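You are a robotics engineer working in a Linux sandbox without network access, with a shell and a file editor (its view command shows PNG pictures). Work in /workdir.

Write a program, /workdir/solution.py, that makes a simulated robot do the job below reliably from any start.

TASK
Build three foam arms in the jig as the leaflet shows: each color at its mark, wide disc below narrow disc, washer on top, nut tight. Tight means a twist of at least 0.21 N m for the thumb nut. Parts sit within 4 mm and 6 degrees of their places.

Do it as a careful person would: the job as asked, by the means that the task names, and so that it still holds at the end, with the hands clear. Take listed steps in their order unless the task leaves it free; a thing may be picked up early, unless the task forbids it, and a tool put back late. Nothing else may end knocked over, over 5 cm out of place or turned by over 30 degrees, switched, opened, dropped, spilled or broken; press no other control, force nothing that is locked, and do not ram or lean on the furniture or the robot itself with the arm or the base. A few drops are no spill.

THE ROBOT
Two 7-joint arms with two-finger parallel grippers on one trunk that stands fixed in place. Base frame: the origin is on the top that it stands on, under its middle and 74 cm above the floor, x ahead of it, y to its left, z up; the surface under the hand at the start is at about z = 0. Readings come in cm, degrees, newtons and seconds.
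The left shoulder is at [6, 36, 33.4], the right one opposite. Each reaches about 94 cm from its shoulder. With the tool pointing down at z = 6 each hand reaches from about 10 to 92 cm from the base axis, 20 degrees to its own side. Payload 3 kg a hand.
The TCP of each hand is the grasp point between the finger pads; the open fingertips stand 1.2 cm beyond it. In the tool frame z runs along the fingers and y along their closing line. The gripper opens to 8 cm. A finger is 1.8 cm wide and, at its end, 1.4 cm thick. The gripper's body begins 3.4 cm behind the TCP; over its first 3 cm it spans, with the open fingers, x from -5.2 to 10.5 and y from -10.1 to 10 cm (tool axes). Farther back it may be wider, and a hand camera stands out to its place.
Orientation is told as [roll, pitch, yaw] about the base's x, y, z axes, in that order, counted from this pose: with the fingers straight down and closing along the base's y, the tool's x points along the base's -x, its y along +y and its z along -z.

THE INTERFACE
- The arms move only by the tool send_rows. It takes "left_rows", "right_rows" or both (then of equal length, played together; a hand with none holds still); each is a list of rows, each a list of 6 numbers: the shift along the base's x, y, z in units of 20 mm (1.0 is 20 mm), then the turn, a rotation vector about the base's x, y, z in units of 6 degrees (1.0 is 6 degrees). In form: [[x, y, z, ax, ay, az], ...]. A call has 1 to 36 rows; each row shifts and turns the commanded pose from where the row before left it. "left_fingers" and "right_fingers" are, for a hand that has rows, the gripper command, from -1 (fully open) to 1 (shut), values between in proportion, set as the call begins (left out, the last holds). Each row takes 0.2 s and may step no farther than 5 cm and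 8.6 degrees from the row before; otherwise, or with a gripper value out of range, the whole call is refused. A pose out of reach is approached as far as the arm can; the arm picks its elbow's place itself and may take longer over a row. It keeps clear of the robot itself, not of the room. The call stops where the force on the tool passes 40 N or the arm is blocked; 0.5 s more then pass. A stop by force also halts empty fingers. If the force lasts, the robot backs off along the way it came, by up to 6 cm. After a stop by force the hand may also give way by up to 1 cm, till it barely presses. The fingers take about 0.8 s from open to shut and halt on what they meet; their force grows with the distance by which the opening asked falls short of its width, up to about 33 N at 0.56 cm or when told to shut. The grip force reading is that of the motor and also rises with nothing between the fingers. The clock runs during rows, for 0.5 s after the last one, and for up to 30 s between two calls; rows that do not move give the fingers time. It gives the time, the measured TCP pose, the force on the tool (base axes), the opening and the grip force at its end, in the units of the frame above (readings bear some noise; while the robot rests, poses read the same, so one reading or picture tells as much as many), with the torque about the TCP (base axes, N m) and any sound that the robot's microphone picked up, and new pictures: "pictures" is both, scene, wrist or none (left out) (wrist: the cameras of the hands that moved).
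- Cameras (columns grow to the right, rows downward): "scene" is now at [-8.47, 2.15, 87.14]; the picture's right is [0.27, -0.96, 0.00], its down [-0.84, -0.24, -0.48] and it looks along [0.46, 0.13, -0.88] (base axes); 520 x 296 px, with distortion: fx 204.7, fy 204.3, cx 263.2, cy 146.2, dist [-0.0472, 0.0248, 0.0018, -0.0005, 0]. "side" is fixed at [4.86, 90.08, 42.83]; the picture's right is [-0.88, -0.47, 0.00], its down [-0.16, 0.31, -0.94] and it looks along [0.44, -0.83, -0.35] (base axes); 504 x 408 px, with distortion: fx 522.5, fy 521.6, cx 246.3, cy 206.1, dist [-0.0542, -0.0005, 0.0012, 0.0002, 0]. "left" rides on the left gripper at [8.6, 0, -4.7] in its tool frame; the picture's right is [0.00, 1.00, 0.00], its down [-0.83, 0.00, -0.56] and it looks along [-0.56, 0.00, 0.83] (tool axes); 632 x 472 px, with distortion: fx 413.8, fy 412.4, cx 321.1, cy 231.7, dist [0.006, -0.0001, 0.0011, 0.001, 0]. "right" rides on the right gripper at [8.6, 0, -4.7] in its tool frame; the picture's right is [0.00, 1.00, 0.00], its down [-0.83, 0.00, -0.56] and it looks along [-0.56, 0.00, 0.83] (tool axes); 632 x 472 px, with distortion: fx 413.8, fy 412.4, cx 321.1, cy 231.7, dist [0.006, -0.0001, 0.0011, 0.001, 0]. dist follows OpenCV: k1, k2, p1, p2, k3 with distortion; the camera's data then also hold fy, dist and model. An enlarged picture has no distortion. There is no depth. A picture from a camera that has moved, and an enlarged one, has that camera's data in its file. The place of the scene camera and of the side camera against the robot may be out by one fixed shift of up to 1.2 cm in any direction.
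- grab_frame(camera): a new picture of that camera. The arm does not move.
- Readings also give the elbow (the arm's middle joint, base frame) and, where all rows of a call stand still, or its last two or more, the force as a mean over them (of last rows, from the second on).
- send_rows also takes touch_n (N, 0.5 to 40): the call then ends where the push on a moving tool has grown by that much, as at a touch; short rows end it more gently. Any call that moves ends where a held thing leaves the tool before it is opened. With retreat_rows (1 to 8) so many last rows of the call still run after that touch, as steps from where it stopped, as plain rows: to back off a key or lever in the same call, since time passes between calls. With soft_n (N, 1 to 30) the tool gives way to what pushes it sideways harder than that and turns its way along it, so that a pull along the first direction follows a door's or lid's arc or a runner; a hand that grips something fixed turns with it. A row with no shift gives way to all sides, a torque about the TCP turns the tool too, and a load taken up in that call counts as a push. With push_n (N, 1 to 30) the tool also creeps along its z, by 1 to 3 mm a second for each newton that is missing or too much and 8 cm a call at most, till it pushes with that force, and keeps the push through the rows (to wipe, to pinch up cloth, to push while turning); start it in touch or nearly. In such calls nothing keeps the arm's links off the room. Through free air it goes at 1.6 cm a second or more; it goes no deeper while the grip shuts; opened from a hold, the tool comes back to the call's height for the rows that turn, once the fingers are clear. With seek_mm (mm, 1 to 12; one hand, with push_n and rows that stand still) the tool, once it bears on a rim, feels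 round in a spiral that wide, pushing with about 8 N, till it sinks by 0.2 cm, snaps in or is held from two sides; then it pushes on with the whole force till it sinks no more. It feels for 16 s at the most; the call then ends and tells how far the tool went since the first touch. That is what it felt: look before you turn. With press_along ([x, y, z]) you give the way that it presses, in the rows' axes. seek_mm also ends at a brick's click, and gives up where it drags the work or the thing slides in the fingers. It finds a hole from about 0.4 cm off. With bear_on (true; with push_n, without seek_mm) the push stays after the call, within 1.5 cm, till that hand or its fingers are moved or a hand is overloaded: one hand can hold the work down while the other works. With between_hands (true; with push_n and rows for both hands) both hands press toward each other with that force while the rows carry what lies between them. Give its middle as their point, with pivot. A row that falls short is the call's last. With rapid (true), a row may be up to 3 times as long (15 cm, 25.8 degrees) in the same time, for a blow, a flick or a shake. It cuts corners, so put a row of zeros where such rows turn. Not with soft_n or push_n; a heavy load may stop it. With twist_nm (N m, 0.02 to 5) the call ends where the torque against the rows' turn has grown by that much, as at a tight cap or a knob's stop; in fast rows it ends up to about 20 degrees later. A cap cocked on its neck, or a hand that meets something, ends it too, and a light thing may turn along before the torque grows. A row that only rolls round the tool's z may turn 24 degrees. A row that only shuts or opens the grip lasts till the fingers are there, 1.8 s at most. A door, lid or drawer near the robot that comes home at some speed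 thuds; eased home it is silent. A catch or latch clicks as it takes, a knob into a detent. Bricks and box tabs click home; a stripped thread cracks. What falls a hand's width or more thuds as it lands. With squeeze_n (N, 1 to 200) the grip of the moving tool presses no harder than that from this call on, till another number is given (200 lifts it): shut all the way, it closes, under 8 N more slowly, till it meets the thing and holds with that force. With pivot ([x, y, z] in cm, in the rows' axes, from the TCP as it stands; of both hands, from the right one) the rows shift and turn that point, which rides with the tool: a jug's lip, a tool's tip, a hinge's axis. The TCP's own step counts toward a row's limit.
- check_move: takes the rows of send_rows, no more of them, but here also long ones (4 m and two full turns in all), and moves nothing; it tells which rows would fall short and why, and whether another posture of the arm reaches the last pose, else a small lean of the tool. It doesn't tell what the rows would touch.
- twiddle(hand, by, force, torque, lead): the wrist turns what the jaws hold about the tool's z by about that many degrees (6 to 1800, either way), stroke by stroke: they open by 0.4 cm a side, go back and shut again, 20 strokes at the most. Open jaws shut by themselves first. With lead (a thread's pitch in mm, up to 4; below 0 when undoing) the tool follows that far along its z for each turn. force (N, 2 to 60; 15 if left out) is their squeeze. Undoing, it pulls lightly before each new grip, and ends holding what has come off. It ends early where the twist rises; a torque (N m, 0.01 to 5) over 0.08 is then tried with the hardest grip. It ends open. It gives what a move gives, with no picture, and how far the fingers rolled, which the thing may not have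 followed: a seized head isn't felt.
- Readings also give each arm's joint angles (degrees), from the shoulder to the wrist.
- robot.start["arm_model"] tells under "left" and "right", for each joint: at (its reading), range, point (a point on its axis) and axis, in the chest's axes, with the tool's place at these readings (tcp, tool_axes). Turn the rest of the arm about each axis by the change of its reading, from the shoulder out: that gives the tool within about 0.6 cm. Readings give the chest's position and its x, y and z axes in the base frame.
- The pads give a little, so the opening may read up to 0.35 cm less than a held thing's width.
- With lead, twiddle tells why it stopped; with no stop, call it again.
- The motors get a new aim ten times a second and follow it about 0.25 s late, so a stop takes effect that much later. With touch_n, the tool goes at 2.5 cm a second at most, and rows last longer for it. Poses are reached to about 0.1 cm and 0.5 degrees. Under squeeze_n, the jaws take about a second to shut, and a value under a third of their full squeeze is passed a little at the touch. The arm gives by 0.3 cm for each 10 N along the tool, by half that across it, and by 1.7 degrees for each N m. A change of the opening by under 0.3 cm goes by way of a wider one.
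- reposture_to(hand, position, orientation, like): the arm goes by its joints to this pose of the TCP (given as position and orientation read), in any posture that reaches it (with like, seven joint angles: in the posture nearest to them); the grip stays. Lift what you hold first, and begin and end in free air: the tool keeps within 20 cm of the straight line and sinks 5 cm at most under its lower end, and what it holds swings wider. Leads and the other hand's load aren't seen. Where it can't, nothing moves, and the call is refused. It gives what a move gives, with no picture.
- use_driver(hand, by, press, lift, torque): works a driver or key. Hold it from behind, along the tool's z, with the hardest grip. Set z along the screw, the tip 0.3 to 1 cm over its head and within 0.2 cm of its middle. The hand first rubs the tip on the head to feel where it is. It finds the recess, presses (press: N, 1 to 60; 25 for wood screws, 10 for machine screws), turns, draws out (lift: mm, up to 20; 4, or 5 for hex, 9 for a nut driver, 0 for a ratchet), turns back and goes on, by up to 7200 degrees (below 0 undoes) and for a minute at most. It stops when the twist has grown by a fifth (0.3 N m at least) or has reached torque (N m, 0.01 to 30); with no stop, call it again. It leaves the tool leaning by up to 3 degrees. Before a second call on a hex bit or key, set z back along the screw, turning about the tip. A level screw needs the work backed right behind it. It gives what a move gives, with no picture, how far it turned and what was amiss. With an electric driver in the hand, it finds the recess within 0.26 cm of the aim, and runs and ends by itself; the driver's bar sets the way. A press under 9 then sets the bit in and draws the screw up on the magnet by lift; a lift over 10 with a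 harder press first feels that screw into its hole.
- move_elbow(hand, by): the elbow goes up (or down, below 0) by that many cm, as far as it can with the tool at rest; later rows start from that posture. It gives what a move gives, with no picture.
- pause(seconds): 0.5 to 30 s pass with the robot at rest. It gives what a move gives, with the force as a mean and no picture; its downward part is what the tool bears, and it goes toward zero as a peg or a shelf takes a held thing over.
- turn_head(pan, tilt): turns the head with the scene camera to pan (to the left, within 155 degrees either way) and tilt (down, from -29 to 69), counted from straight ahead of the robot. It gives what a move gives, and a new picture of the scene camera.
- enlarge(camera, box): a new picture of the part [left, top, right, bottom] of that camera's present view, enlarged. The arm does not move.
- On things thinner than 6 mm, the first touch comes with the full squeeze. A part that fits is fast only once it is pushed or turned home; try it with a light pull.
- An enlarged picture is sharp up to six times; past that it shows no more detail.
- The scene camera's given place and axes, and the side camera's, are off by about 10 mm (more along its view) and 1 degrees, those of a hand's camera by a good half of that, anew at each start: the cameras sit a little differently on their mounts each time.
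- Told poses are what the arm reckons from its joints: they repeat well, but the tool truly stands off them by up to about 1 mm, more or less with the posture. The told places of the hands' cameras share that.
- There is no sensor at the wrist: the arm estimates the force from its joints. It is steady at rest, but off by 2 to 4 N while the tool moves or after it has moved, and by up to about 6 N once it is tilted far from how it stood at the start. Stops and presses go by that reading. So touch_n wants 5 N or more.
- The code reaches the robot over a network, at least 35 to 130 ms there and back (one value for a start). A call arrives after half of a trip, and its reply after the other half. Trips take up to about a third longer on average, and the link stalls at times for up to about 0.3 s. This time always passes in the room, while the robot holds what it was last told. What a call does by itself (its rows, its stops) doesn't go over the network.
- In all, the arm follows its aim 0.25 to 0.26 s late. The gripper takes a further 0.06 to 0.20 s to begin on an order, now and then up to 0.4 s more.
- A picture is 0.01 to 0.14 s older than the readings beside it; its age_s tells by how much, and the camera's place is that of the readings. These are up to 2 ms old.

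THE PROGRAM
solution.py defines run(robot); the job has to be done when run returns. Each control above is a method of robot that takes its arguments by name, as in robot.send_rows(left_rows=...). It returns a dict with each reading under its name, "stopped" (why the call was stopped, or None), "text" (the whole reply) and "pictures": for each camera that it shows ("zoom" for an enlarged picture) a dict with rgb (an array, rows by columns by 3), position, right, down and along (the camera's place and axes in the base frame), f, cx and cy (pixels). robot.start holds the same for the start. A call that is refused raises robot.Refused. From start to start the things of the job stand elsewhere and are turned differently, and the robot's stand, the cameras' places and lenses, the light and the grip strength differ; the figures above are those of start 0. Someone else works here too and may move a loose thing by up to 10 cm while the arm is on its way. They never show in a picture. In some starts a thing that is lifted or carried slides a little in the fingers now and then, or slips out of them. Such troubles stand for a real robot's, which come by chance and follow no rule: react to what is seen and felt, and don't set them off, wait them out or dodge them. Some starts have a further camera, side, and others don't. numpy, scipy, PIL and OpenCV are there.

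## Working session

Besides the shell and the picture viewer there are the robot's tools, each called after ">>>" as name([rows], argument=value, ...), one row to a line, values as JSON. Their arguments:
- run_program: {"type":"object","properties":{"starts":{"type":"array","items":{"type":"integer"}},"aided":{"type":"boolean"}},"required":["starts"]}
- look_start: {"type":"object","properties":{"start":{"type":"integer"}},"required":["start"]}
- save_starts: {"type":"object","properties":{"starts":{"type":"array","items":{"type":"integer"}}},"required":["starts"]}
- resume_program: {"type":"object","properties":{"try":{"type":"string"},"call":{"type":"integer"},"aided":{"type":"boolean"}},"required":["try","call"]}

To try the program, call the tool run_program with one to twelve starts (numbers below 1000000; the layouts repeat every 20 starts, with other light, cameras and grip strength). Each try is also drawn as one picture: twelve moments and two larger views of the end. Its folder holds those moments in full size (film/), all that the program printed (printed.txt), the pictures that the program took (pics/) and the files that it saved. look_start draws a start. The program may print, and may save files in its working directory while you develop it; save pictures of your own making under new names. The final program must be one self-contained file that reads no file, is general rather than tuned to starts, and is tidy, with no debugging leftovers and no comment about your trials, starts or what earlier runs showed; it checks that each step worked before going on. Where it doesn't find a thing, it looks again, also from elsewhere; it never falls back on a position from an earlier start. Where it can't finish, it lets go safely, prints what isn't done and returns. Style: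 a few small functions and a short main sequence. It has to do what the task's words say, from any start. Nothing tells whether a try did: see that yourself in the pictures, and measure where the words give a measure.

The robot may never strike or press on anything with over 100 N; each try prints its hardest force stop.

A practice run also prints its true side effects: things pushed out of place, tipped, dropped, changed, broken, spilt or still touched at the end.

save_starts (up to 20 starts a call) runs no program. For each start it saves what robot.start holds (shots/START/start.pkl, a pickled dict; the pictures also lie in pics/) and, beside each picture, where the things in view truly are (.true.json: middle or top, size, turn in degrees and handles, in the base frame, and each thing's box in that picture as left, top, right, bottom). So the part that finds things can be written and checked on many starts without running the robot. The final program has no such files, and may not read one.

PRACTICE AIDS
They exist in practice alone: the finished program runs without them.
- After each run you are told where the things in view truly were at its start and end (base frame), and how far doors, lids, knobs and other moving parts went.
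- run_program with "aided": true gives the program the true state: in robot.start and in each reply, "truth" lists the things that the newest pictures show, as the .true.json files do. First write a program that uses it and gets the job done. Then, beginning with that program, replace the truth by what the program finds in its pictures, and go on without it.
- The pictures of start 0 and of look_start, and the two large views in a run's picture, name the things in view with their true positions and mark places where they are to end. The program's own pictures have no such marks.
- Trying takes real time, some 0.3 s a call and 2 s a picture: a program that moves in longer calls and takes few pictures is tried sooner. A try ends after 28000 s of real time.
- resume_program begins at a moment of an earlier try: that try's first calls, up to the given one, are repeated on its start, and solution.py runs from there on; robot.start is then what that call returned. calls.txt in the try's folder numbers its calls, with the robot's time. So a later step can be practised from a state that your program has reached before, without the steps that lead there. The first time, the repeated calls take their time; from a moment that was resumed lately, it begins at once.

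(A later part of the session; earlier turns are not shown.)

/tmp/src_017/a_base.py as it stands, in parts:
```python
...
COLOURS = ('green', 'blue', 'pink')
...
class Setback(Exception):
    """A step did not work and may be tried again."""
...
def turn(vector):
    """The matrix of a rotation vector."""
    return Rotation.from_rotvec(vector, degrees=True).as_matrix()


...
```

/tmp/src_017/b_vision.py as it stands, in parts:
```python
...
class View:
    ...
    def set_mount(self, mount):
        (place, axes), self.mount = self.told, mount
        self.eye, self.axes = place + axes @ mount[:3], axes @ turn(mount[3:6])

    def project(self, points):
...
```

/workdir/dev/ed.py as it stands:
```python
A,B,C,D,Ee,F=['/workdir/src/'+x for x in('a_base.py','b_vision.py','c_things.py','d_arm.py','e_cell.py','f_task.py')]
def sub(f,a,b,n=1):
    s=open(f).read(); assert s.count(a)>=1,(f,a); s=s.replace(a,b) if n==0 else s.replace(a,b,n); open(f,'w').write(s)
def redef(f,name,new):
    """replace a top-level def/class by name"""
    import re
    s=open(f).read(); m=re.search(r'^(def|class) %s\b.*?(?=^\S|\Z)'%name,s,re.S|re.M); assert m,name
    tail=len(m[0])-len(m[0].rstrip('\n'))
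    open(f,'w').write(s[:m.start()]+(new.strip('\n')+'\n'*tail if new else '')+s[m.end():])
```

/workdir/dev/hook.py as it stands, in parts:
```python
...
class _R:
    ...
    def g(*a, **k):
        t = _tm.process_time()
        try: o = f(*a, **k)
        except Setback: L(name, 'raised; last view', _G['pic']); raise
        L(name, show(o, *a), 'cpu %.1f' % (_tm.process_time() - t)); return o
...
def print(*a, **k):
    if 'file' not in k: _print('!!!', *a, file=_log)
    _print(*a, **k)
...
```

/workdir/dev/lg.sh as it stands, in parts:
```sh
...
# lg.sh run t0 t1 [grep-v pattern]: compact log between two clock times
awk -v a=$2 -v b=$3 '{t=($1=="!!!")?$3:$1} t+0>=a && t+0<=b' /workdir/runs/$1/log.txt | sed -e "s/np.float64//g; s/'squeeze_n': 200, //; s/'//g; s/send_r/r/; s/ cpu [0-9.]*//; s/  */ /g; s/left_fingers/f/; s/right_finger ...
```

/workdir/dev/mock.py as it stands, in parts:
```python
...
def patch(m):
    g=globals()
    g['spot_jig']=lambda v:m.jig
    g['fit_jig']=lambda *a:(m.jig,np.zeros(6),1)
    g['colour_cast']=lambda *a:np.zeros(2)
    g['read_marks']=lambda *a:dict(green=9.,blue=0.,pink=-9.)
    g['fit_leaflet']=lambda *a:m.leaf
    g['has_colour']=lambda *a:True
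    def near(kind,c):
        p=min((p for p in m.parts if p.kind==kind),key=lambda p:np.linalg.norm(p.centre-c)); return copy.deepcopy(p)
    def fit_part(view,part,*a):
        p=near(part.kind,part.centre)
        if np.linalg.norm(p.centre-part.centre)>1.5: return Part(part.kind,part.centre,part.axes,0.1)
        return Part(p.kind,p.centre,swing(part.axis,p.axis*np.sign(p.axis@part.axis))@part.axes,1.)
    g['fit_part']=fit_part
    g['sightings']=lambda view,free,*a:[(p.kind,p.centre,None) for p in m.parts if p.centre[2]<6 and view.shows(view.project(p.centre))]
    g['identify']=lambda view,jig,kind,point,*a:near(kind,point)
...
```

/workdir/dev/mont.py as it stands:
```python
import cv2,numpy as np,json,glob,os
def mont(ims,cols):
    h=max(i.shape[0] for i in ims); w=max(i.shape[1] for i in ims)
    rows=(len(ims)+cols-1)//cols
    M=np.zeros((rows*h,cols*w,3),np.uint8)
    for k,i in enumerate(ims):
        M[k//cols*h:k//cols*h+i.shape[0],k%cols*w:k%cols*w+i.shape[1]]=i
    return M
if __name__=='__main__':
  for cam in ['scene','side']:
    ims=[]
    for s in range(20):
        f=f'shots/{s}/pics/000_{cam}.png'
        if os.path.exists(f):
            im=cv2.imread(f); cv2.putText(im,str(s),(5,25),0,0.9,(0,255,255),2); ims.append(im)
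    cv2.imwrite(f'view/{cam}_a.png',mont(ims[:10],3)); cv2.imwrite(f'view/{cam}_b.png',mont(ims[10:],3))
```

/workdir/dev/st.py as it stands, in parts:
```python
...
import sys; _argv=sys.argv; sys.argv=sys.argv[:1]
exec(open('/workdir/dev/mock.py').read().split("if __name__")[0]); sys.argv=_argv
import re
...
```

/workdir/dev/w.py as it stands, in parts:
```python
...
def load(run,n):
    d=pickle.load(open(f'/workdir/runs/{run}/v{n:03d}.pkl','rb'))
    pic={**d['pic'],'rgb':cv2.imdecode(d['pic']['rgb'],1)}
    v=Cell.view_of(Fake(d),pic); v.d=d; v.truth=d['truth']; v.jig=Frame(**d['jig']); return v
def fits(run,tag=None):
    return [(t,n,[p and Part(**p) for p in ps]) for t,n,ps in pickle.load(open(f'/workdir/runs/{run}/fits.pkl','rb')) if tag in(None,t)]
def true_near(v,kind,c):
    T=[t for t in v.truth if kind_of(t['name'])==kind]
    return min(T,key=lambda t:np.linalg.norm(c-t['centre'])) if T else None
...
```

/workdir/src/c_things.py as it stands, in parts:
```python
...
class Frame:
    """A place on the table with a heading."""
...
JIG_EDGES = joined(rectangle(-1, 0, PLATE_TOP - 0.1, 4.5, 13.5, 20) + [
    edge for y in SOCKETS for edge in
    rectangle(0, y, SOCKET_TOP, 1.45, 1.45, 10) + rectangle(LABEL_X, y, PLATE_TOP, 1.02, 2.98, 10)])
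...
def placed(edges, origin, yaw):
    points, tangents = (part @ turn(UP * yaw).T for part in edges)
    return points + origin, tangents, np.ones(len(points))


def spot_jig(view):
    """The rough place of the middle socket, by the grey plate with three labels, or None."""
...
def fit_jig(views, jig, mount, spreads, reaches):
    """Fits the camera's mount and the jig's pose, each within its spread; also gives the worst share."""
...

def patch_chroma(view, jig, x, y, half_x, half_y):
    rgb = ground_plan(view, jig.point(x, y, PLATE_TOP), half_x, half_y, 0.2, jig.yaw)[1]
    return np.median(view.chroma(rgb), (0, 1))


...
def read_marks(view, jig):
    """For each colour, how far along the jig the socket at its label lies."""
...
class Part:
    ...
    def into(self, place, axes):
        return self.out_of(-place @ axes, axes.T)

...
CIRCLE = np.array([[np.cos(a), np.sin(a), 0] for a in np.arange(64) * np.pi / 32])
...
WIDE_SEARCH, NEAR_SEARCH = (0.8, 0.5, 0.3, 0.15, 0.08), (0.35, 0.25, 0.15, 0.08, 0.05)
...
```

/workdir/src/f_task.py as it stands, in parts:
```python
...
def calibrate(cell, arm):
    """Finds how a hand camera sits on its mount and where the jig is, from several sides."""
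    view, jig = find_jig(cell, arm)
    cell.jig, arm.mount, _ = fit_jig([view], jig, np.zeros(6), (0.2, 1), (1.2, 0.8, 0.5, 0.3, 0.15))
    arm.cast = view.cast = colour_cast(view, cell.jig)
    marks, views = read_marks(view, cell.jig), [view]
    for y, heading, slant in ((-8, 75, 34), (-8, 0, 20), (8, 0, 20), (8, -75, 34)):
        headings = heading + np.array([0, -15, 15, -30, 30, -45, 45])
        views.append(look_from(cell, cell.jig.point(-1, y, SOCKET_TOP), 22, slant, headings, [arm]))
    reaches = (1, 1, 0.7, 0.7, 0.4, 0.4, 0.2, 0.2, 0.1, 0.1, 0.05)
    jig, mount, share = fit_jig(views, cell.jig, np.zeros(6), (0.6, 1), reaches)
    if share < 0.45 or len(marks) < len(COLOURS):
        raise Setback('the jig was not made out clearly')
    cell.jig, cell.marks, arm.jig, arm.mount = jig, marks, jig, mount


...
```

View /workdir/runs/019_start39/film.png

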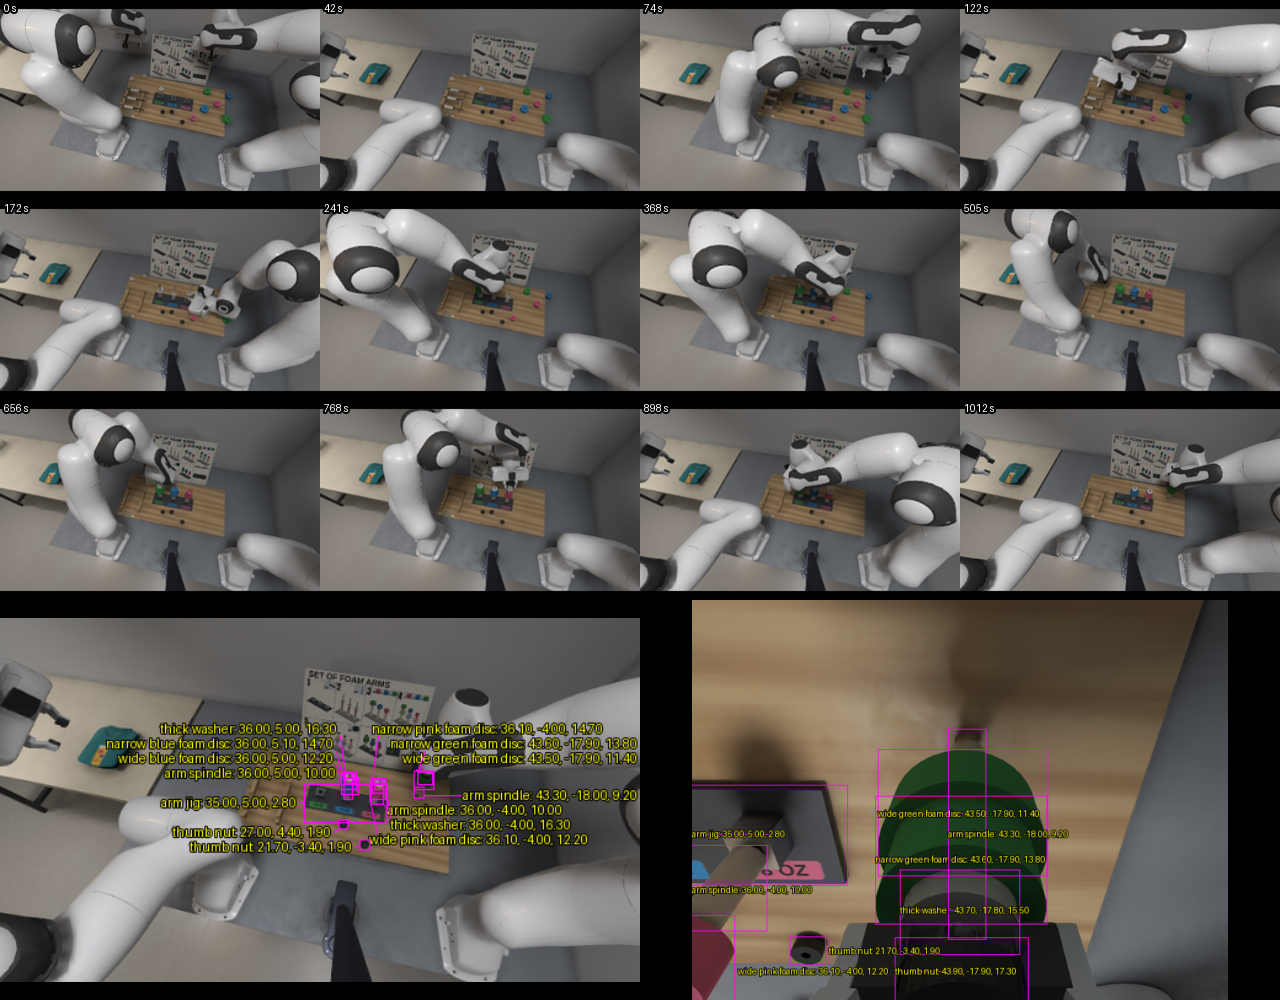

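```bash
cd /workdir; cat > dev/n21.py <<'E'
import sys; sys.path.insert(0,'/workdir/dev')
from w import *
acc={}
for run in sorted(glob.glob('runs/019_start*')):
    run=run[5:]
    if not os.path.exists(f'runs/{run}/fits.pkl'): continue
    FF=fits(run); seen=set()
    for i,(t,n,ps) in enumerate(FF[:-1]):
        if t=='held' and FF[i+1][0]=='stack' and ps[0].kind!='spindle':
            v=load(run,n); p=ps[0]; place,R=v.d['pose']; tr=true_near(v,p.kind,p.centre); s=FF[i+1][2][0]; v2=load(run,FF[i+1][1]); ts=true_near(v2,s.kind,s.centre)
            if tr is None or ts is None: continue
            e=(p.centre-tr['centre'])@R; es=(s.centre-ts['centre'])@R
            acc.setdefault(p.kind.split()[0],[]).append(np.r_[e,es[:2],p.share,s.share])
            if p.kind=='nut': print(run[-2:],n,e,'in',p.into(place,R).centre,'sh %.2f'%p.share,'| stack',es[:2],'%.2f'%s.share)
for k,a in acc.items(): a=np.array(a); print(k,len(a),np.median(a,0),a.std(0),abs(a[:,:5]).max(0))
E
OMP_NUM_THREADS=1 python3 -u dev/n21.py; grep -h "touch_n': 7" runs/019*/log.txt | grep -c stopped;  grep -h "touch_n': 7" runs/019*/log.txt | wc -l
```

```text
21 147 [-0.03  0.01  0.03] in [-0.06 -0.    0.74] sh 0.87 | stack [ 0.07 -0.05] 0.83
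21 154 [-0.08  0.06 -0.01] in [-0.02  0.02  0.67] sh 0.81 | stack [0.01 0.09] 0.81
21 161 [-0.04  0.14  0.04] in [0.06 0.08 0.75] sh 0.93 | stack [0.08 0.11] 0.87
22 226 [ 0.08 -0.01 -0.03] in [ 0.03 -0.    0.74] sh 0.85 | stack [0.03 0.01] 0.86
22 232 [0.02 0.01 0.01] in [-0.35  0.01  0.71] sh 0.91 | stack [ 0.04 -0.05] 0.67
22 250 [-0.04  0.03 -0.04] in [0.04 0.04 0.71] sh 0.82 | stack [0.05 0.02] 0.79
22 256 [ 0.02 -0.06  0.07] in [-0.41  0.01  0.77] sh 0.83 | stack [ 0.05 -0.  ] 0.51
22 275 [ 0.   -0.01 -0.04] in [ 0.06 -0.    0.69] sh 0.86 | stack [ 0.08 -0.05] 0.84
23 135 [ 0.11 -0.04 -0.01] in [ 0.   -0.1   0.77] sh 0.81 | stack [0.14 0.01] 0.82
23 142 [-0.11  0.11 -0.05] in [-0.08 -0.    0.67] sh 0.81 | stack [-0.08  0.09] 0.71
23 149 [-0.01  0.01 -0.06] in [ 0.01 -0.    0.84] sh 0.82 | stack [-0.07  0.11] 0.89
24 139 [ 0.01 -0.02 -0.09] in [ 0.04 -0.04  0.62] sh 0.94 | stack [-0.09 -0.1 ] 0.73
24 146 [ 0.07 -0.06 -0.11] in [ 0.09 -0.07  0.64] sh 0.78 | stack [ 0.02 -0.07] 0.80
24 152 [ 0.03 -0.1   0.02] in [ 0.01 -0.09  0.72] sh 0.73 | stack [-0.22 -0.1 ] 0.69
24 171 [-0.14 -0.1   0.06] in [-0.19 -0.1   0.75] sh 0.86 | stack [-0.04 -0.15] 0.79
25 151 [-0.   -0.01  0.04] in [-0.01 -0.    0.74] sh 0.86 | stack [ 0.07 -0.02] 0.76
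25 158 [-0.01 -0.05  0.04] in [-0.08 -0.01  0.77] sh 0.83 | stack [0.02 0.02] 0.76
25 165 [-0.03  0.07  0.01] in [-0.07  0.03  0.8 ] sh 0.82 | stack [0.02 0.07] 0.83
25 167 [-0.14  0.04  0.05] in [-0.08 -0.02  0.84] sh 0.85 | stack [0.03 0.07] 0.87
26 199 [-0.02  0.06 -0.05] in [0.05 0.04 0.59] sh 0.89 | stack [-0.01  0.01] 0.67
26 206 [ 0.09 -0.14  0.03] in [-0.   -0.06  0.71] sh 0.84 | stack [ 0.13 -0.15] 0.68
26 213 [ 0.   -0.15 -0.01] in [-0.03 -0.09  0.82] sh 0.85 | stack [ 0.11 -0.16] 0.81
29 182 [ 0.18 -0.06  0.02] in [ 0.07 -0.04  0.82] sh 0.76 | stack [0.16 0.02] 0.82
29 189 [-0.13 -0.02 -0.08] in [-0.1   0.04  0.6 ] sh 0.87 | stack [-0.09 -0.01] 0.68
29 191 [-0.11  0.02  0.02] in [-0.08  0.05  0.66] sh 0.85 | stack [-0.1   0.06] 0.80
29 198 [-0.06  0.04  0.  ] in [-0.15  0.04  0.74] sh 0.86 | stack [-0.11  0.01] 0.76
29 200 [-0.07  0.04 -0.08] in [-0.15  0.04  0.68] sh 0.87 | stack [-0.13  0.03] 0.74
29 202 [-0.11  0.04 -0.08] in [-0.14  0.07  0.71] sh 0.86 | stack [-0.12  0.05] 0.69
29 204 [-0.15  0.02 -0.08] in [-0.14  0.05  0.7 ] sh 0.89 | stack [-0.1  -0.01] 0.70
36 158 [ 0.01 -0.04 -0.01] in [-0.07 -0.02  0.75] sh 0.91 | stack [ 0.1  -0.01] 0.81
36 165 [-0.05  0.05 -0.05] in [-0.    0.06  0.65] sh 0.82 | stack [-0.06  0.04] 0.69
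36 171 [-0.02  0.03 -0.02] in [-0.01  0.01  0.71] sh 0.89 | stack [-0.08  0.04] 0.43
36 190 [-0.01 -0.01  0.01] in [-0.1  -0.02  0.79] sh 0.83 | stack [0.08 0.02] 0.84
37 154 [-0.06 -0.05 -0.01] in [-0.08 -0.01  0.73] sh 0.92 | stack [-0.01  0.01] 0.81
37 161 [-0.1  -0.03  0.03] in [-0.05 -0.04  0.63] sh 0.90 | stack [ 0.01 -0.01] 0.79
37 168 [-0.11 -0.    0.03] in [ 0.01 -0.    0.74] sh 0.90 | stack [-0.07 -0.02] 0.88
39 174 [-0.03  0.02 -0.09] in [0.05 0.04 0.6 ] sh 0.74 | stack [ 0.01 -0.03] 0.72
39 176 [ 0.27 -0.04 -0.16] in [ 0.3  -0.01  0.46] sh 0.89 | stack [ 0.02 -0.05] 0.72
wide 43 [ 0.08 -0.   -0.03  0.02 -0.02  0.98  0.72] [0.06 0.06 0.05 2.93 4.89 0.04 0.35] [ 0.24  0.18  0.11 19.47 32.44]
narrow 32 [ 0.01 -0.03 -0.01  0.03 -0.03  0.97  0.81] [0.08 0.06 0.07 0.05 0.07 0.05 0.05] [0.26 0.17 0.28 0.13 0.18]
washer 40 [ 0.01 -0.06  0.    0.04 -0.04  0.87  0.78] [0.06 0.07 0.04 1.69 0.57 0.05 0.12] [0.16 0.23 0.08 8.51 2.83]
nut 38 [-0.02 -0.   -0.01  0.01  0.01  0.86  0.79] [0.09 0.06 0.05 0.09 0.07 0.05 0.09] [0.27 0.15 0.16 0.22 0.16]
0
90
```

```bash
cd /workdir && grep -E "calibrate" runs/019_start*/log.txt | grep -v outlook | sed -e 's/np.float64//g; s/cast.*//; s/  */ /g; s/runs.019_start//; s/.log.txt//' | cut -c1-110; cat > dev/n22.py <<'E'
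import sys; sys.path.insert(0,'/workdir/dev')
from w import *
run=sys.argv[1]; views=[load(run,n) for n in range(int(sys.argv[2]),int(sys.argv[2])+5)]
for v in views: v.set_mount(np.zeros(6))
jig=spot_jig(views[0]); print(jig)
jig,m,sh=fit_jig(views[:1],jig,np.zeros(6),(0.2,1),(1.2,.8,.5,.3,.15)); print(jig,m,sh)
jig,m,sh=fit_jig(views,jig,np.zeros(6),(0.6,1),(1,1,0.7,0.7,0.4,0.4,0.2,0.2,0.1,0.1,0.05)); print(jig,m,sh,read_marks(views[0],jig))
ims=[]
for v in views:
    im=np.uint8(np.clip(v.rgb[...,::-1]*1.3,0,255)).copy(); P,_,_=placed(JIG_EDGES,jig.origin,jig.yaw)
    for q in v.project(P): cv2.circle(im,tuple(int(a) for a in np.round(q)),1,(0,255,255),-1)
    ims.append(cv2.resize(im,None,fx=.7,fy=.7,interpolation=cv2.INTER_AREA))
cv2.imwrite('view/a.png',mont(ims,3))
E
OMP_NUM_THREADS=1 python3 -u dev/n22.py 019_start30 1
```

```text
21: 13.9 calibrate left [36. 5.02 0.05] -0.08 mount [-0.25 0.26 0.54 -0.41 0.28 -0.38] 
21: 33.7 calibrate right [36.08 5.03 0.06] 0.04 mount [ 0.52 -0.46 -0.03 -0.57 0.14 -0.29] 
22: 14.3 calibrate left [31.01 -0.07 0.06] -0.06 mount [ 0.19 0.33 -0.56 -0.56 0.08 -0.03] 
22: 36.3 calibrate right [30.95 0.01 0.05] 0.15 mount [ 0.32 -0.18 0.34 0.58 -0.63 -0.44] 
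23: 13.2 calibrate left [35.88 -0.09 -0.03] -0.00 mount [ 0.35 0.06 -0.65 0.38 -0.23 0.32] 
23: 29.3 calibrate right [36.07 -0.15 0.02] -0.07 mount [-0.22 0.17 0.23 -0.1 -0.32 0.77] 
24: 13.2 calibrate left [30.94 -0.06 0.02] 0.43 mount [-0.31 -0.09 0.19 -0.25 0.69 0.53] 
24: 31.9 calibrate right [30.9 -0.04 0.04] 0.08 mount [ 0.43 0.05 1. 0.08 -0.01 0.07] 
25: 20.9 calibrate left [35.97 4.98 0.03] 0.06 mount [-0.34 -0.13 -0.09 0.31 -0.23 0.36] 
25: 40.1 calibrate right [36.06 4.99 0.04] -0.02 mount [ 0.45 -0.46 -0.64 0.33 -0.03 0.12] 
26: 14.0 calibrate left [36. 5.02 0.02] 0.09 mount [ 0.7 -0.38 0.55 -0.42 0.17 -0.67] 
26: 33.5 calibrate right [35.93 5.1 0.02] 0.30 mount [-0.66 0.09 0.65 -0.73 0.64 -0.39] 
29: 13.4 calibrate left [35.93 4.99 0.02] 0.20 mount [-0.02 -0.59 0.69 -0.33 0.33 0.71] 
29: 32.5 calibrate right [35.94 4.97 0.06] 0.03 mount [-0.5 0.13 -0.14 -0.05 -0.05 0.51] 
30: 13.7 calibrate left [31.03 -0.04 0.04] 0.07 mount [-0.08 -0.13 0.49 -0.03 -0.32 -0.31] 
30: 33.0 calibrate raised; last view 10
30: 54.8 calibrate raised; last view 15
30: 76.5 calibrate raised; last view 20
32: 21.6 calibrate left [35.7 -4.67 -0.01] -0.03 mount [ 0.12 -0.04 -1.46 -0.79 -0.34 0.01] 
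32: 37.8 calibrate right [36.02 -4.97 0.04] -0.02 mount [ 0.28 0.39 0.37 -0.49 0.46 0.27] 
36: 14.1 calibrate left [35.95 4.97 0.04] 0.03 mount [-0.05 0.43 -0.19 -0.49 0.18 0.19] 
36: 34.5 calibrate right [35.99 4.95 0.06] -0.10 mount [-0.16 0.12 -0.37 0.38 -0.3 -0.32] 
37: 15.3 calibrate left [36.04 14.99 0.07] 0.03 mount [-0.25 0. 0.36 -0.43 -0.05 0.02] 
37: 34.0 calibrate right [35.96 14.99 0.01] -0.08 mount [-0.41 0.24 0.09 -0.09 -0.17 0.27] 
39: 14.2 calibrate left [35.93 5.03 0.03] 0.05 mount [-0.06 -0.45 -0.44 -0.77 0.05 0.14] 
39: 34.4 calibrate right [35.96 5.06 0.04] -0.02 mount [ 0.02 0.01 0.58 -0.11 0.1 -0. ] 
Frame(origin=array([30.95,  0.21,  0.  ]), yaw=0)
Frame(origin=array([31.1 ,  0.22,  0.01]), yaw=np.float64(-0.16166551881867589)) [-0.   -0.05  0.43 -0.06 -0.08 -0.01] 1.0
Frame(origin=array([31.03, -0.04,  0.04]), yaw=np.float64(0.07184908988771148)) [-0.08 -0.13  0.49 -0.03 -0.32 -0.31] 0.8969713247934124 {'green': 9.0, 'blue': 0.0, 'pink': -9.0}
```

```bash
cd /workdir && OMP_NUM_THREADS=1 python3 -u dev/n22.py 019_start30 6
```

```text
Frame(origin=array([30.69, -0.7 ,  0.  ]), yaw=0)
Frame(origin=array([30.75, -0.7 , -0.  ]), yaw=np.float64(-0.1466921969667591)) [ 0.    0.01 -0.13  0.09 -0.07 -0.01] 0.5767089524364565
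Frame(origin=array([30.55, -0.54, -0.01]), yaw=np.float64(0.060813721418328984)) [-0.03  0.14 -1.48  0.1   0.56 -0.04] 0.438986359948467 {'green': 9.0, 'blue': 0.0, 'pink': -9.0}
```

View /workdir/view/a.png

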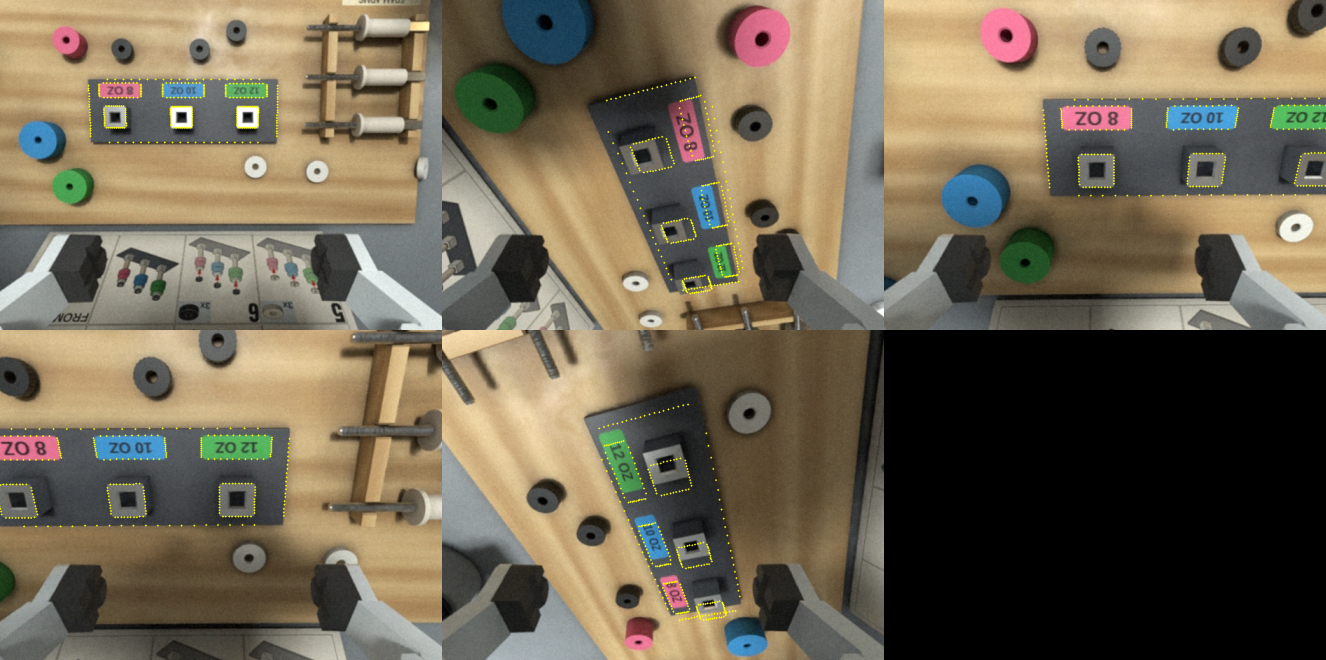

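```bash
cd /workdir && cat > /tmp/e3.py <<'E'
import sys; sys.path.insert(0,'/workdir/dev')
from ed import *
sub(C,'''def patch_chroma(''','''def fit_mount(views, jig):
    """Fits mount and jig to views from several sides, from ever farther guesses at the mount."""
    fits, reaches = [], (1, 1, 0.7, 0.7, 0.4, 0.4, 0.2, 0.2, 0.1, 0.1, 0.05)
    for shift in [np.zeros(3), *0.8 * CIRCLE[::8], *1.6 * CIRCLE[::8]]:
        guess = Frame(jig.origin + views[0].told[1] @ shift * [1, 1, 0], jig.yaw)
        fits.append(fit_jig(views, guess, np.r_[shift, 0, 0, 0], (0.6, 1), reaches))
        if fits[-1][2] > 0.8:
            break
    return max(fits, key=lambda found: found[2])


def patch_chroma(''')
sub(F,"""    reaches = (1, 1, 0.7, 0.7, 0.4, 0.4, 0.2, 0.2, 0.1, 0.1, 0.05)
    jig, mount, share = fit_jig(views, cell.jig, np.zeros(6), (0.6, 1), reaches)
    if share < 0.45 or""","""    jig, mount, share = fit_mount(views, cell.jig)
    if share < 0.65 or""")
E
python3 /tmp/e3.py; cat > dev/n23.py <<'E'
import sys; sys.path.insert(0,'/workdir/dev')
from w import *
import w
rng=np.random.default_rng(1); cnt=[0]; fj=w.fit_jig
def f(*a): cnt[0]+=1; return fj(*a)
w.fit_jig=f
for s in map(int,sys.argv[1:]):
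    run=f'019_start{s}'
    for first in (1,6):
        row=[]
        for k in range(3):
            views=[load(run,n) for n in range(first,first+5)]; e=rng.normal(size=6)*.6*(k>0)
            for v in views: p,R=v.told; v.told=(p+R@e[:3],R@turn(e[3:])); v.set_mount(np.zeros(6))
            jig=spot_jig(views[0]); jig,m,sh0=fj(views[:1],jig,np.zeros(6),(0.2,1),(1.2,.8,.5,.3,.15)); cnt[0]=0; t=time.process_time()
            jig,m,sh=fit_mount(views,jig); row.append('%s %.2f sh %.2f n%d'%(jig.origin[:2],jig.yaw,sh,cnt[0]))
        print(s,*row,sep=' | ')
E
export OMP_NUM_THREADS=1; python3 -u dev/n23.py 21 22 23 24 25 26 > /tmp/a.txt & python3 -u dev/n23.py 29 30 32 36 37 39 >/tmp/b.txt; wait; cat /tmp/a.txt /tmp/b.txt
```

```text
21 | [36.    5.02] -0.08 sh 0.91 n1 | [36.    5.02] -0.08 sh 0.91 n1 | [36.    5.01] -0.08 sh 0.91 n1
21 | [36.08  5.03] 0.04 sh 0.93 n1 | [35.57  4.49] 0.05 sh 0.24 n17 | [36.08  5.03] 0.03 sh 0.92 n4
22 | [31.01 -0.07] -0.06 sh 0.89 n1 | [31.01 -0.07] -0.06 sh 0.89 n3 | [31.01 -0.07] -0.06 sh 0.89 n1
22 | [30.95  0.01] 0.15 sh 0.93 n1 | [30.95  0.  ] 0.15 sh 0.93 n7 | [30.95  0.  ] 0.15 sh 0.93 n7
23 | [35.88 -0.09] -0.00 sh 0.87 n1 | [35.88 -0.09] 0.00 sh 0.87 n1 | [35.88 -0.09] -0.00 sh 0.87 n1
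23 | [36.07 -0.15] -0.07 sh 0.86 n1 | [36.07 -0.15] -0.07 sh 0.87 n1 | [36.07 -0.15] -0.07 sh 0.86 n1
24 | [30.94 -0.06] 0.41 sh 0.81 n2 | [30.94 -0.06] 0.41 sh 0.83 n1 | [30.94 -0.07] 0.48 sh 0.74 n17
24 | [30.9  -0.04] 0.08 sh 0.90 n1 | [30.9  -0.04] 0.09 sh 0.90 n2 | [30.9  -0.04] 0.08 sh 0.89 n3
25 | [35.97  4.98] 0.06 sh 0.91 n1 | [35.97  4.98] 0.05 sh 0.91 n1 | [35.97  4.98] 0.06 sh 0.90 n1
25 | [36.06  4.99] -0.02 sh 0.94 n1 | [36.06  4.99] -0.02 sh 0.94 n2 | [36.06  4.99] -0.02 sh 0.94 n17
26 | [36.    5.02] 0.09 sh 0.86 n1 | [36.    5.02] 0.08 sh 0.86 n2 | [36.    5.02] 0.09 sh 0.87 n1
26 | [35.93  5.1 ] 0.30 sh 0.90 n1 | [35.93  5.1 ] 0.35 sh 0.90 n3 | [35.93  5.1 ] 0.35 sh 0.90 n4
29 | [35.93  4.98] 0.20 sh 0.48 n17 | [35.93  4.99] 0.20 sh 0.48 n17 | [36.35  5.44] 0.19 sh 0.49 n17
29 | [35.94  4.97] 0.04 sh 0.52 n17 | [35.94  4.97] 0.03 sh 0.52 n17 | [35.99  7.05] 0.10 sh 0.23 n17
30 | [31.03 -0.04] 0.07 sh 0.90 n1 | [31.03 -0.04] 0.07 sh 0.90 n1 | [31.03 -0.04] 0.08 sh 0.90 n6
30 | [30.99  0.06] 0.07 sh 0.81 n2 | [30.99  0.06] 0.07 sh 0.81 n1 | [30.99  0.06] 0.08 sh 0.81 n1
32 | [36.01 -5.01] -0.01 sh 0.92 n4 | [36.01 -5.01] -0.01 sh 0.92 n3 | [36.01 -5.01] -0.01 sh 0.92 n5
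32 | [36.02 -4.97] -0.02 sh 0.92 n1 | [36.02 -4.97] -0.03 sh 0.92 n2 | [36.02 -4.97] -0.02 sh 0.93 n1
36 | [35.95  4.97] 0.03 sh 0.90 n1 | [35.95  4.97] 0.03 sh 0.89 n1 | [35.95  4.97] 0.03 sh 0.89 n13
36 | [35.99  4.95] -0.10 sh 0.91 n1 | [35.99  4.95] -0.09 sh 0.91 n1 | [35.99  4.95] -0.10 sh 0.92 n4
37 | [36.04 14.99] 0.03 sh 0.92 n1 | [36.04 14.99] 0.03 sh 0.92 n1 | [36.04 14.99] 0.03 sh 0.92 n1
37 | [35.96 14.99] -0.08 sh 0.91 n1 | [35.96 14.99] -0.08 sh 0.91 n1 | [35.96 14.99] -0.08 sh 0.91 n1
39 | [35.93  5.03] 0.05 sh 0.61 n17 | [35.94  5.04] 0.05 sh 0.80 n3 | [35.93  5.03] 0.05 sh 0.58 n17
39 | [35.96  5.06] -0.02 sh 0.92 n1 | [35.96  5.06] -0.02 sh 0.92 n2 | [35.96  5.06] -0.01 sh 0.92 n1
```

```bash
cd /workdir && OMP_NUM_THREADS=1 python3 -u dev/n22.py 019_start29 6
```

```text
Frame(origin=array([35.57,  5.53,  0.  ]), yaw=0)
Frame(origin=array([35.74,  5.51, -0.  ]), yaw=np.float64(0.551353945180015)) [ 0.    0.   -0.11  0.02 -0.    0.  ] 0.9375
Frame(origin=array([35.94,  4.97,  0.06]), yaw=np.float64(0.03386120537131741)) [-0.5   0.13 -0.14 -0.05 -0.05  0.51] 0.5192916663398457 {'green': 9.0, 'blue': 0.0, 'pink': -9.0}
```

View /workdir/view/a.png

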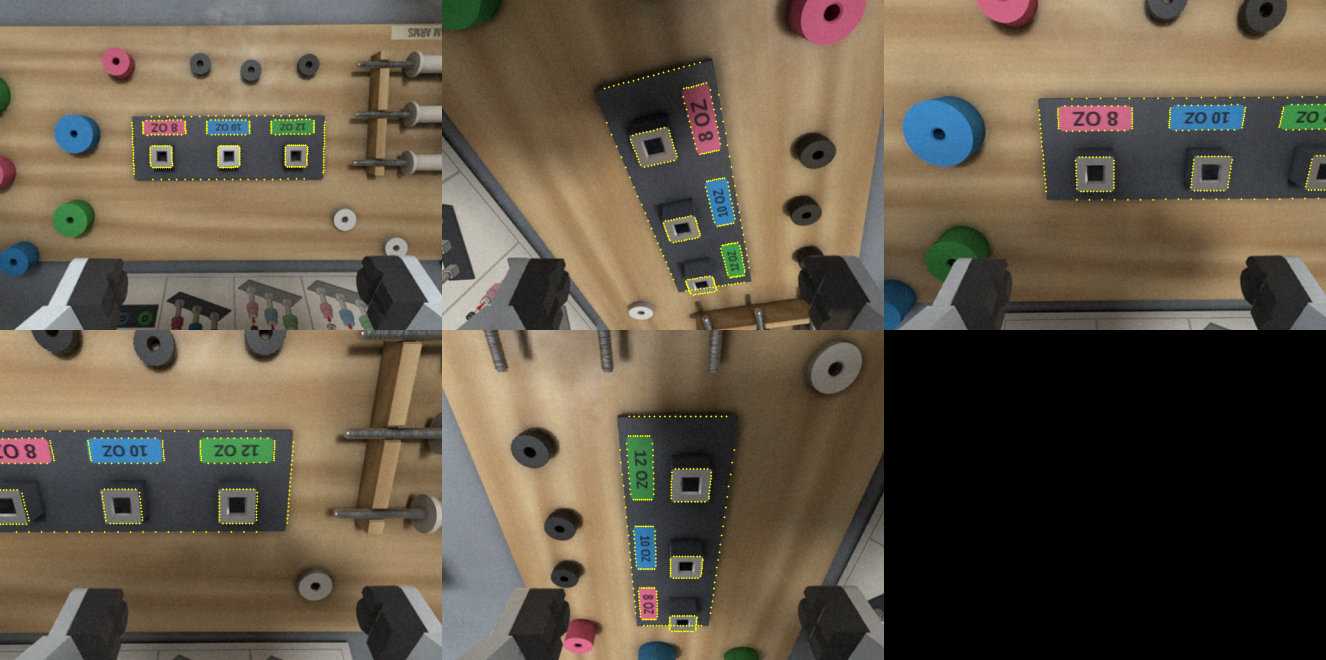

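```bash
cd /workdir && cat > /tmp/e4.py <<'E'
import sys; sys.path.insert(0,'/workdir/dev')
from ed import *
redef(C,'fit_mount','''
def fit_mount(views, jig, random):
    """The jig and the camera's mount that agree with views from several sides."""
    reaches = (1, 1, 0.7, 0.7, 0.4, 0.4, 0.2, 0.2, 0.1, 0.1, 0.05)
    for spread in np.linspace(0, 1.2, 40):
        shift = random.normal(0, spread, 3)
        guess = Frame(jig.origin + views[0].told[1] @ shift * [1, 1, 0], jig.yaw)
        found, mount, _ = fit_jig(views, guess, np.r_[shift, 0, 0, 0], (0.6, 1), reaches)
        if all(fit_jig([view], found, mount, (0.05, 0.05), NEAR_SEARCH[2:])[2] > 0.7 for view in views):
            return found, mount
    raise Setback('the jig was not made out clearly')
''')
sub(F,"""    jig, mount, share = fit_mount(views, cell.jig)
    if share < 0.65 or len(marks) < len(COLOURS):
        raise Setback('the jig was not made out clearly')
    cell.jig, cell.marks, arm.jig, arm.mount = jig, marks, jig, mount
""","""    if len(marks) < len(COLOURS):
        raise Setback('the marks on the jig were not made out')
    arm.jig, arm.mount = fit_mount(views, cell.jig, cell.random)
    cell.jig, cell.marks = arm.jig, marks
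""")
sub('/workdir/dev/n23.py',"""            jig,m,sh=fit_mount(views,jig); row.append('%s %.2f sh %.2f n%d'%(jig.origin[:2],jig.yaw,sh,cnt[0]))""",
"""            try: jig,m=fit_mount(views,jig,rng); row.append('%s %.2f sh %.2f n%d'%(jig.origin[:2],jig.yaw,min(fj([v],jig,m,(.05,.05),NEAR_SEARCH[2:])[2] for v in views),cnt[0]))
            except Setback: row.append('FAIL %s'%e)""")
sub('/workdir/dev/n23.py',"cnt[0]+=1;","cnt[0]+=len(a[0])>1;")
sub('/workdir/dev/mock.py',"    g['colour_cast']","    g['fit_mount']=lambda *a:(m.jig,np.zeros(6))\n    g['colour_cast']")
E
python3 /tmp/e4.py; export OMP_NUM_THREADS=1; python3 -u dev/n23.py 21 22 23 24 25 26 > /tmp/a.txt & python3 -u dev/n23.py 29 30 32 36 37 39 >/tmp/b.txt; wait; cat /tmp/a.txt /tmp/b.txt
```

```text
21 | [36.    5.02] -0.08 sh 0.91 n1 | [36.    5.01] -0.08 sh 0.91 n1 | [36.    5.02] -0.08 sh 0.91 n1
21 | [36.08  5.03] 0.04 sh 0.93 n1 | [36.08  5.03] 0.04 sh 0.93 n23 | [36.08  5.03] 0.04 sh 0.93 n1
22 | [31.01 -0.07] -0.06 sh 0.90 n1 | [31.   -0.07] -0.06 sh 0.90 n1 | FAIL [ 0.   -0.67 -0.66  0.87 -0.03 -0.03]
22 | [30.95  0.01] 0.15 sh 0.95 n1 | FAIL [ 1.86 -0.42 -0.44  0.52 -0.02 -1.07] | [30.95  0.  ] 0.15 sh 0.95 n23
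23 | [35.88 -0.09] -0.00 sh 0.87 n1 | [35.88 -0.09] 0.00 sh 0.87 n14 | [35.88 -0.09] -0.00 sh 0.87 n1
23 | [36.07 -0.15] -0.07 sh 0.86 n1 | [36.07 -0.15] -0.08 sh 0.86 n1 | [36.07 -0.15] -0.07 sh 0.85 n1
24 | [30.94 -0.06] 0.43 sh 0.94 n1 | [30.93 -0.07] 0.45 sh 0.94 n1 | [30.93 -0.07] 0.46 sh 0.94 n1
24 | [30.9  -0.04] 0.08 sh 0.92 n1 | [30.9  -0.04] 0.10 sh 0.92 n1 | [30.9  -0.04] 0.08 sh 0.92 n23
25 | [35.97  4.98] 0.06 sh 0.89 n1 | [35.97  4.98] 0.06 sh 0.89 n1 | [35.97  4.98] 0.06 sh 0.89 n20
25 | [36.06  4.99] -0.02 sh 0.95 n1 | [36.06  4.99] -0.01 sh 0.95 n17 | [36.06  4.99] -0.01 sh 0.95 n10
26 | [36.    5.02] 0.09 sh 0.90 n1 | [36.    5.02] 0.09 sh 0.89 n1 | [36.    5.02] 0.09 sh 0.89 n11
26 | [35.93  5.1 ] 0.30 sh 0.93 n1 | [35.93  5.1 ] 0.26 sh 0.93 n5 | [35.93  5.1 ] 0.35 sh 0.93 n6
29 | [35.93  4.99] 0.20 sh 0.75 n1 | [35.93  4.99] 0.20 sh 0.74 n1 | [35.93  4.99] 0.19 sh 0.74 n1
29 | [35.94  4.97] 0.03 sh 0.90 n1 | [35.94  4.97] 0.04 sh 0.90 n10 | [35.94  4.97] 0.04 sh 0.90 n1
30 | [31.03 -0.04] 0.07 sh 0.92 n1 | [31.03 -0.04] 0.08 sh 0.92 n11 | [31.03 -0.04] 0.07 sh 0.92 n1
30 | [30.99  0.06] 0.08 sh 0.93 n8 | [30.99  0.06] 0.07 sh 0.93 n35 | [30.99  0.06] 0.08 sh 0.93 n1
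32 | [36.01 -5.01] -0.01 sh 0.92 n4 | [36.01 -5.01] -0.01 sh 0.92 n35 | [36.01 -5.01] -0.00 sh 0.92 n1
32 | [36.02 -4.97] -0.02 sh 0.93 n1 | [36.02 -4.97] -0.02 sh 0.93 n7 | [36.02 -4.97] -0.02 sh 0.93 n1
36 | [35.95  4.97] 0.03 sh 0.89 n1 | [35.95  4.97] 0.04 sh 0.89 n1 | [35.95  4.97] 0.03 sh 0.89 n26
36 | [35.99  4.95] -0.10 sh 0.94 n1 | [35.99  4.95] -0.09 sh 0.94 n1 | [35.99  4.95] -0.09 sh 0.94 n1
37 | [36.04 14.99] 0.03 sh 0.92 n1 | [36.04 14.99] 0.03 sh 0.92 n16 | [36.04 14.99] 0.02 sh 0.92 n38
37 | [35.96 14.99] -0.08 sh 0.92 n1 | [35.96 14.99] -0.08 sh 0.92 n1 | [35.96 14.99] -0.08 sh 0.92 n28
39 | [35.93  5.03] 0.05 sh 0.88 n1 | [35.93  5.03] 0.07 sh 0.88 n1 | [35.93  5.03] 0.05 sh 0.87 n1
39 | [35.96  5.06] -0.02 sh 0.92 n1 | [35.96  5.06] -0.02 sh 0.92 n1 | [35.96  5.06] -0.02 sh 0.92 n1
```

```bash
cd /workdir && cat > dev/n24.py <<'E'
import sys; sys.path.insert(0,'/workdir/dev')
from w import *
from scipy.optimize import least_squares
R={'a':(1,1,.7,.7,.4,.4,.2,.2,.1,.1,.05),'b':(2,2,1.5,1.5,1,1,.7,.4,.2,.1,.05),'c':(3,3,2,2,1.5,1,1,.7,.4,.2,.1,.05)}
ok={k:[] for k in R}
rng=np.random.default_rng(int(sys.argv[1]))
for s in map(int,sys.argv[1:]):
    run=f'019_start{s}'
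    for first in (1,6):
        for k in range(4):
            views=[load(run,n) for n in range(first,first+5)]; e=rng.normal(size=6)*.6
            for v in views: p,A=v.told; v.told=(p+A@e[:3],A@turn(e[3:])); v.set_mount(np.zeros(6))
            jig=spot_jig(views[0]); jig,m,sh0=fit_jig(views[:1],jig,np.zeros(6),(0.2,1),(1.2,.8,.5,.3,.15))
            for name,reaches in R.items():
                found,mount,_=fit_jig(views,jig,np.zeros(6),(0.6 if name=='a' else 1,1),reaches)
                ok[name].append(all(fit_jig([v],found,mount,(.05,.05),NEAR_SEARCH[2:])[2]>.65 for v in views))
print({k:'%d/%d'%(sum(v),len(v)) for k,v in ok.items()})
E
export OMP_NUM_THREADS=1; python3 -u dev/n24.py 21 22 23 24 25 26 > /tmp/a.txt & python3 -u dev/n24.py 29 30 32 36 37 39 >/tmp/b.txt; wait; cat /tmp/a.txt /tmp/b.txt
```

```text
{'a': '20/48', 'b': '36/48', 'c': '42/48'}
{'a': '20/48', 'b': '35/48', 'c': '37/48'}
```

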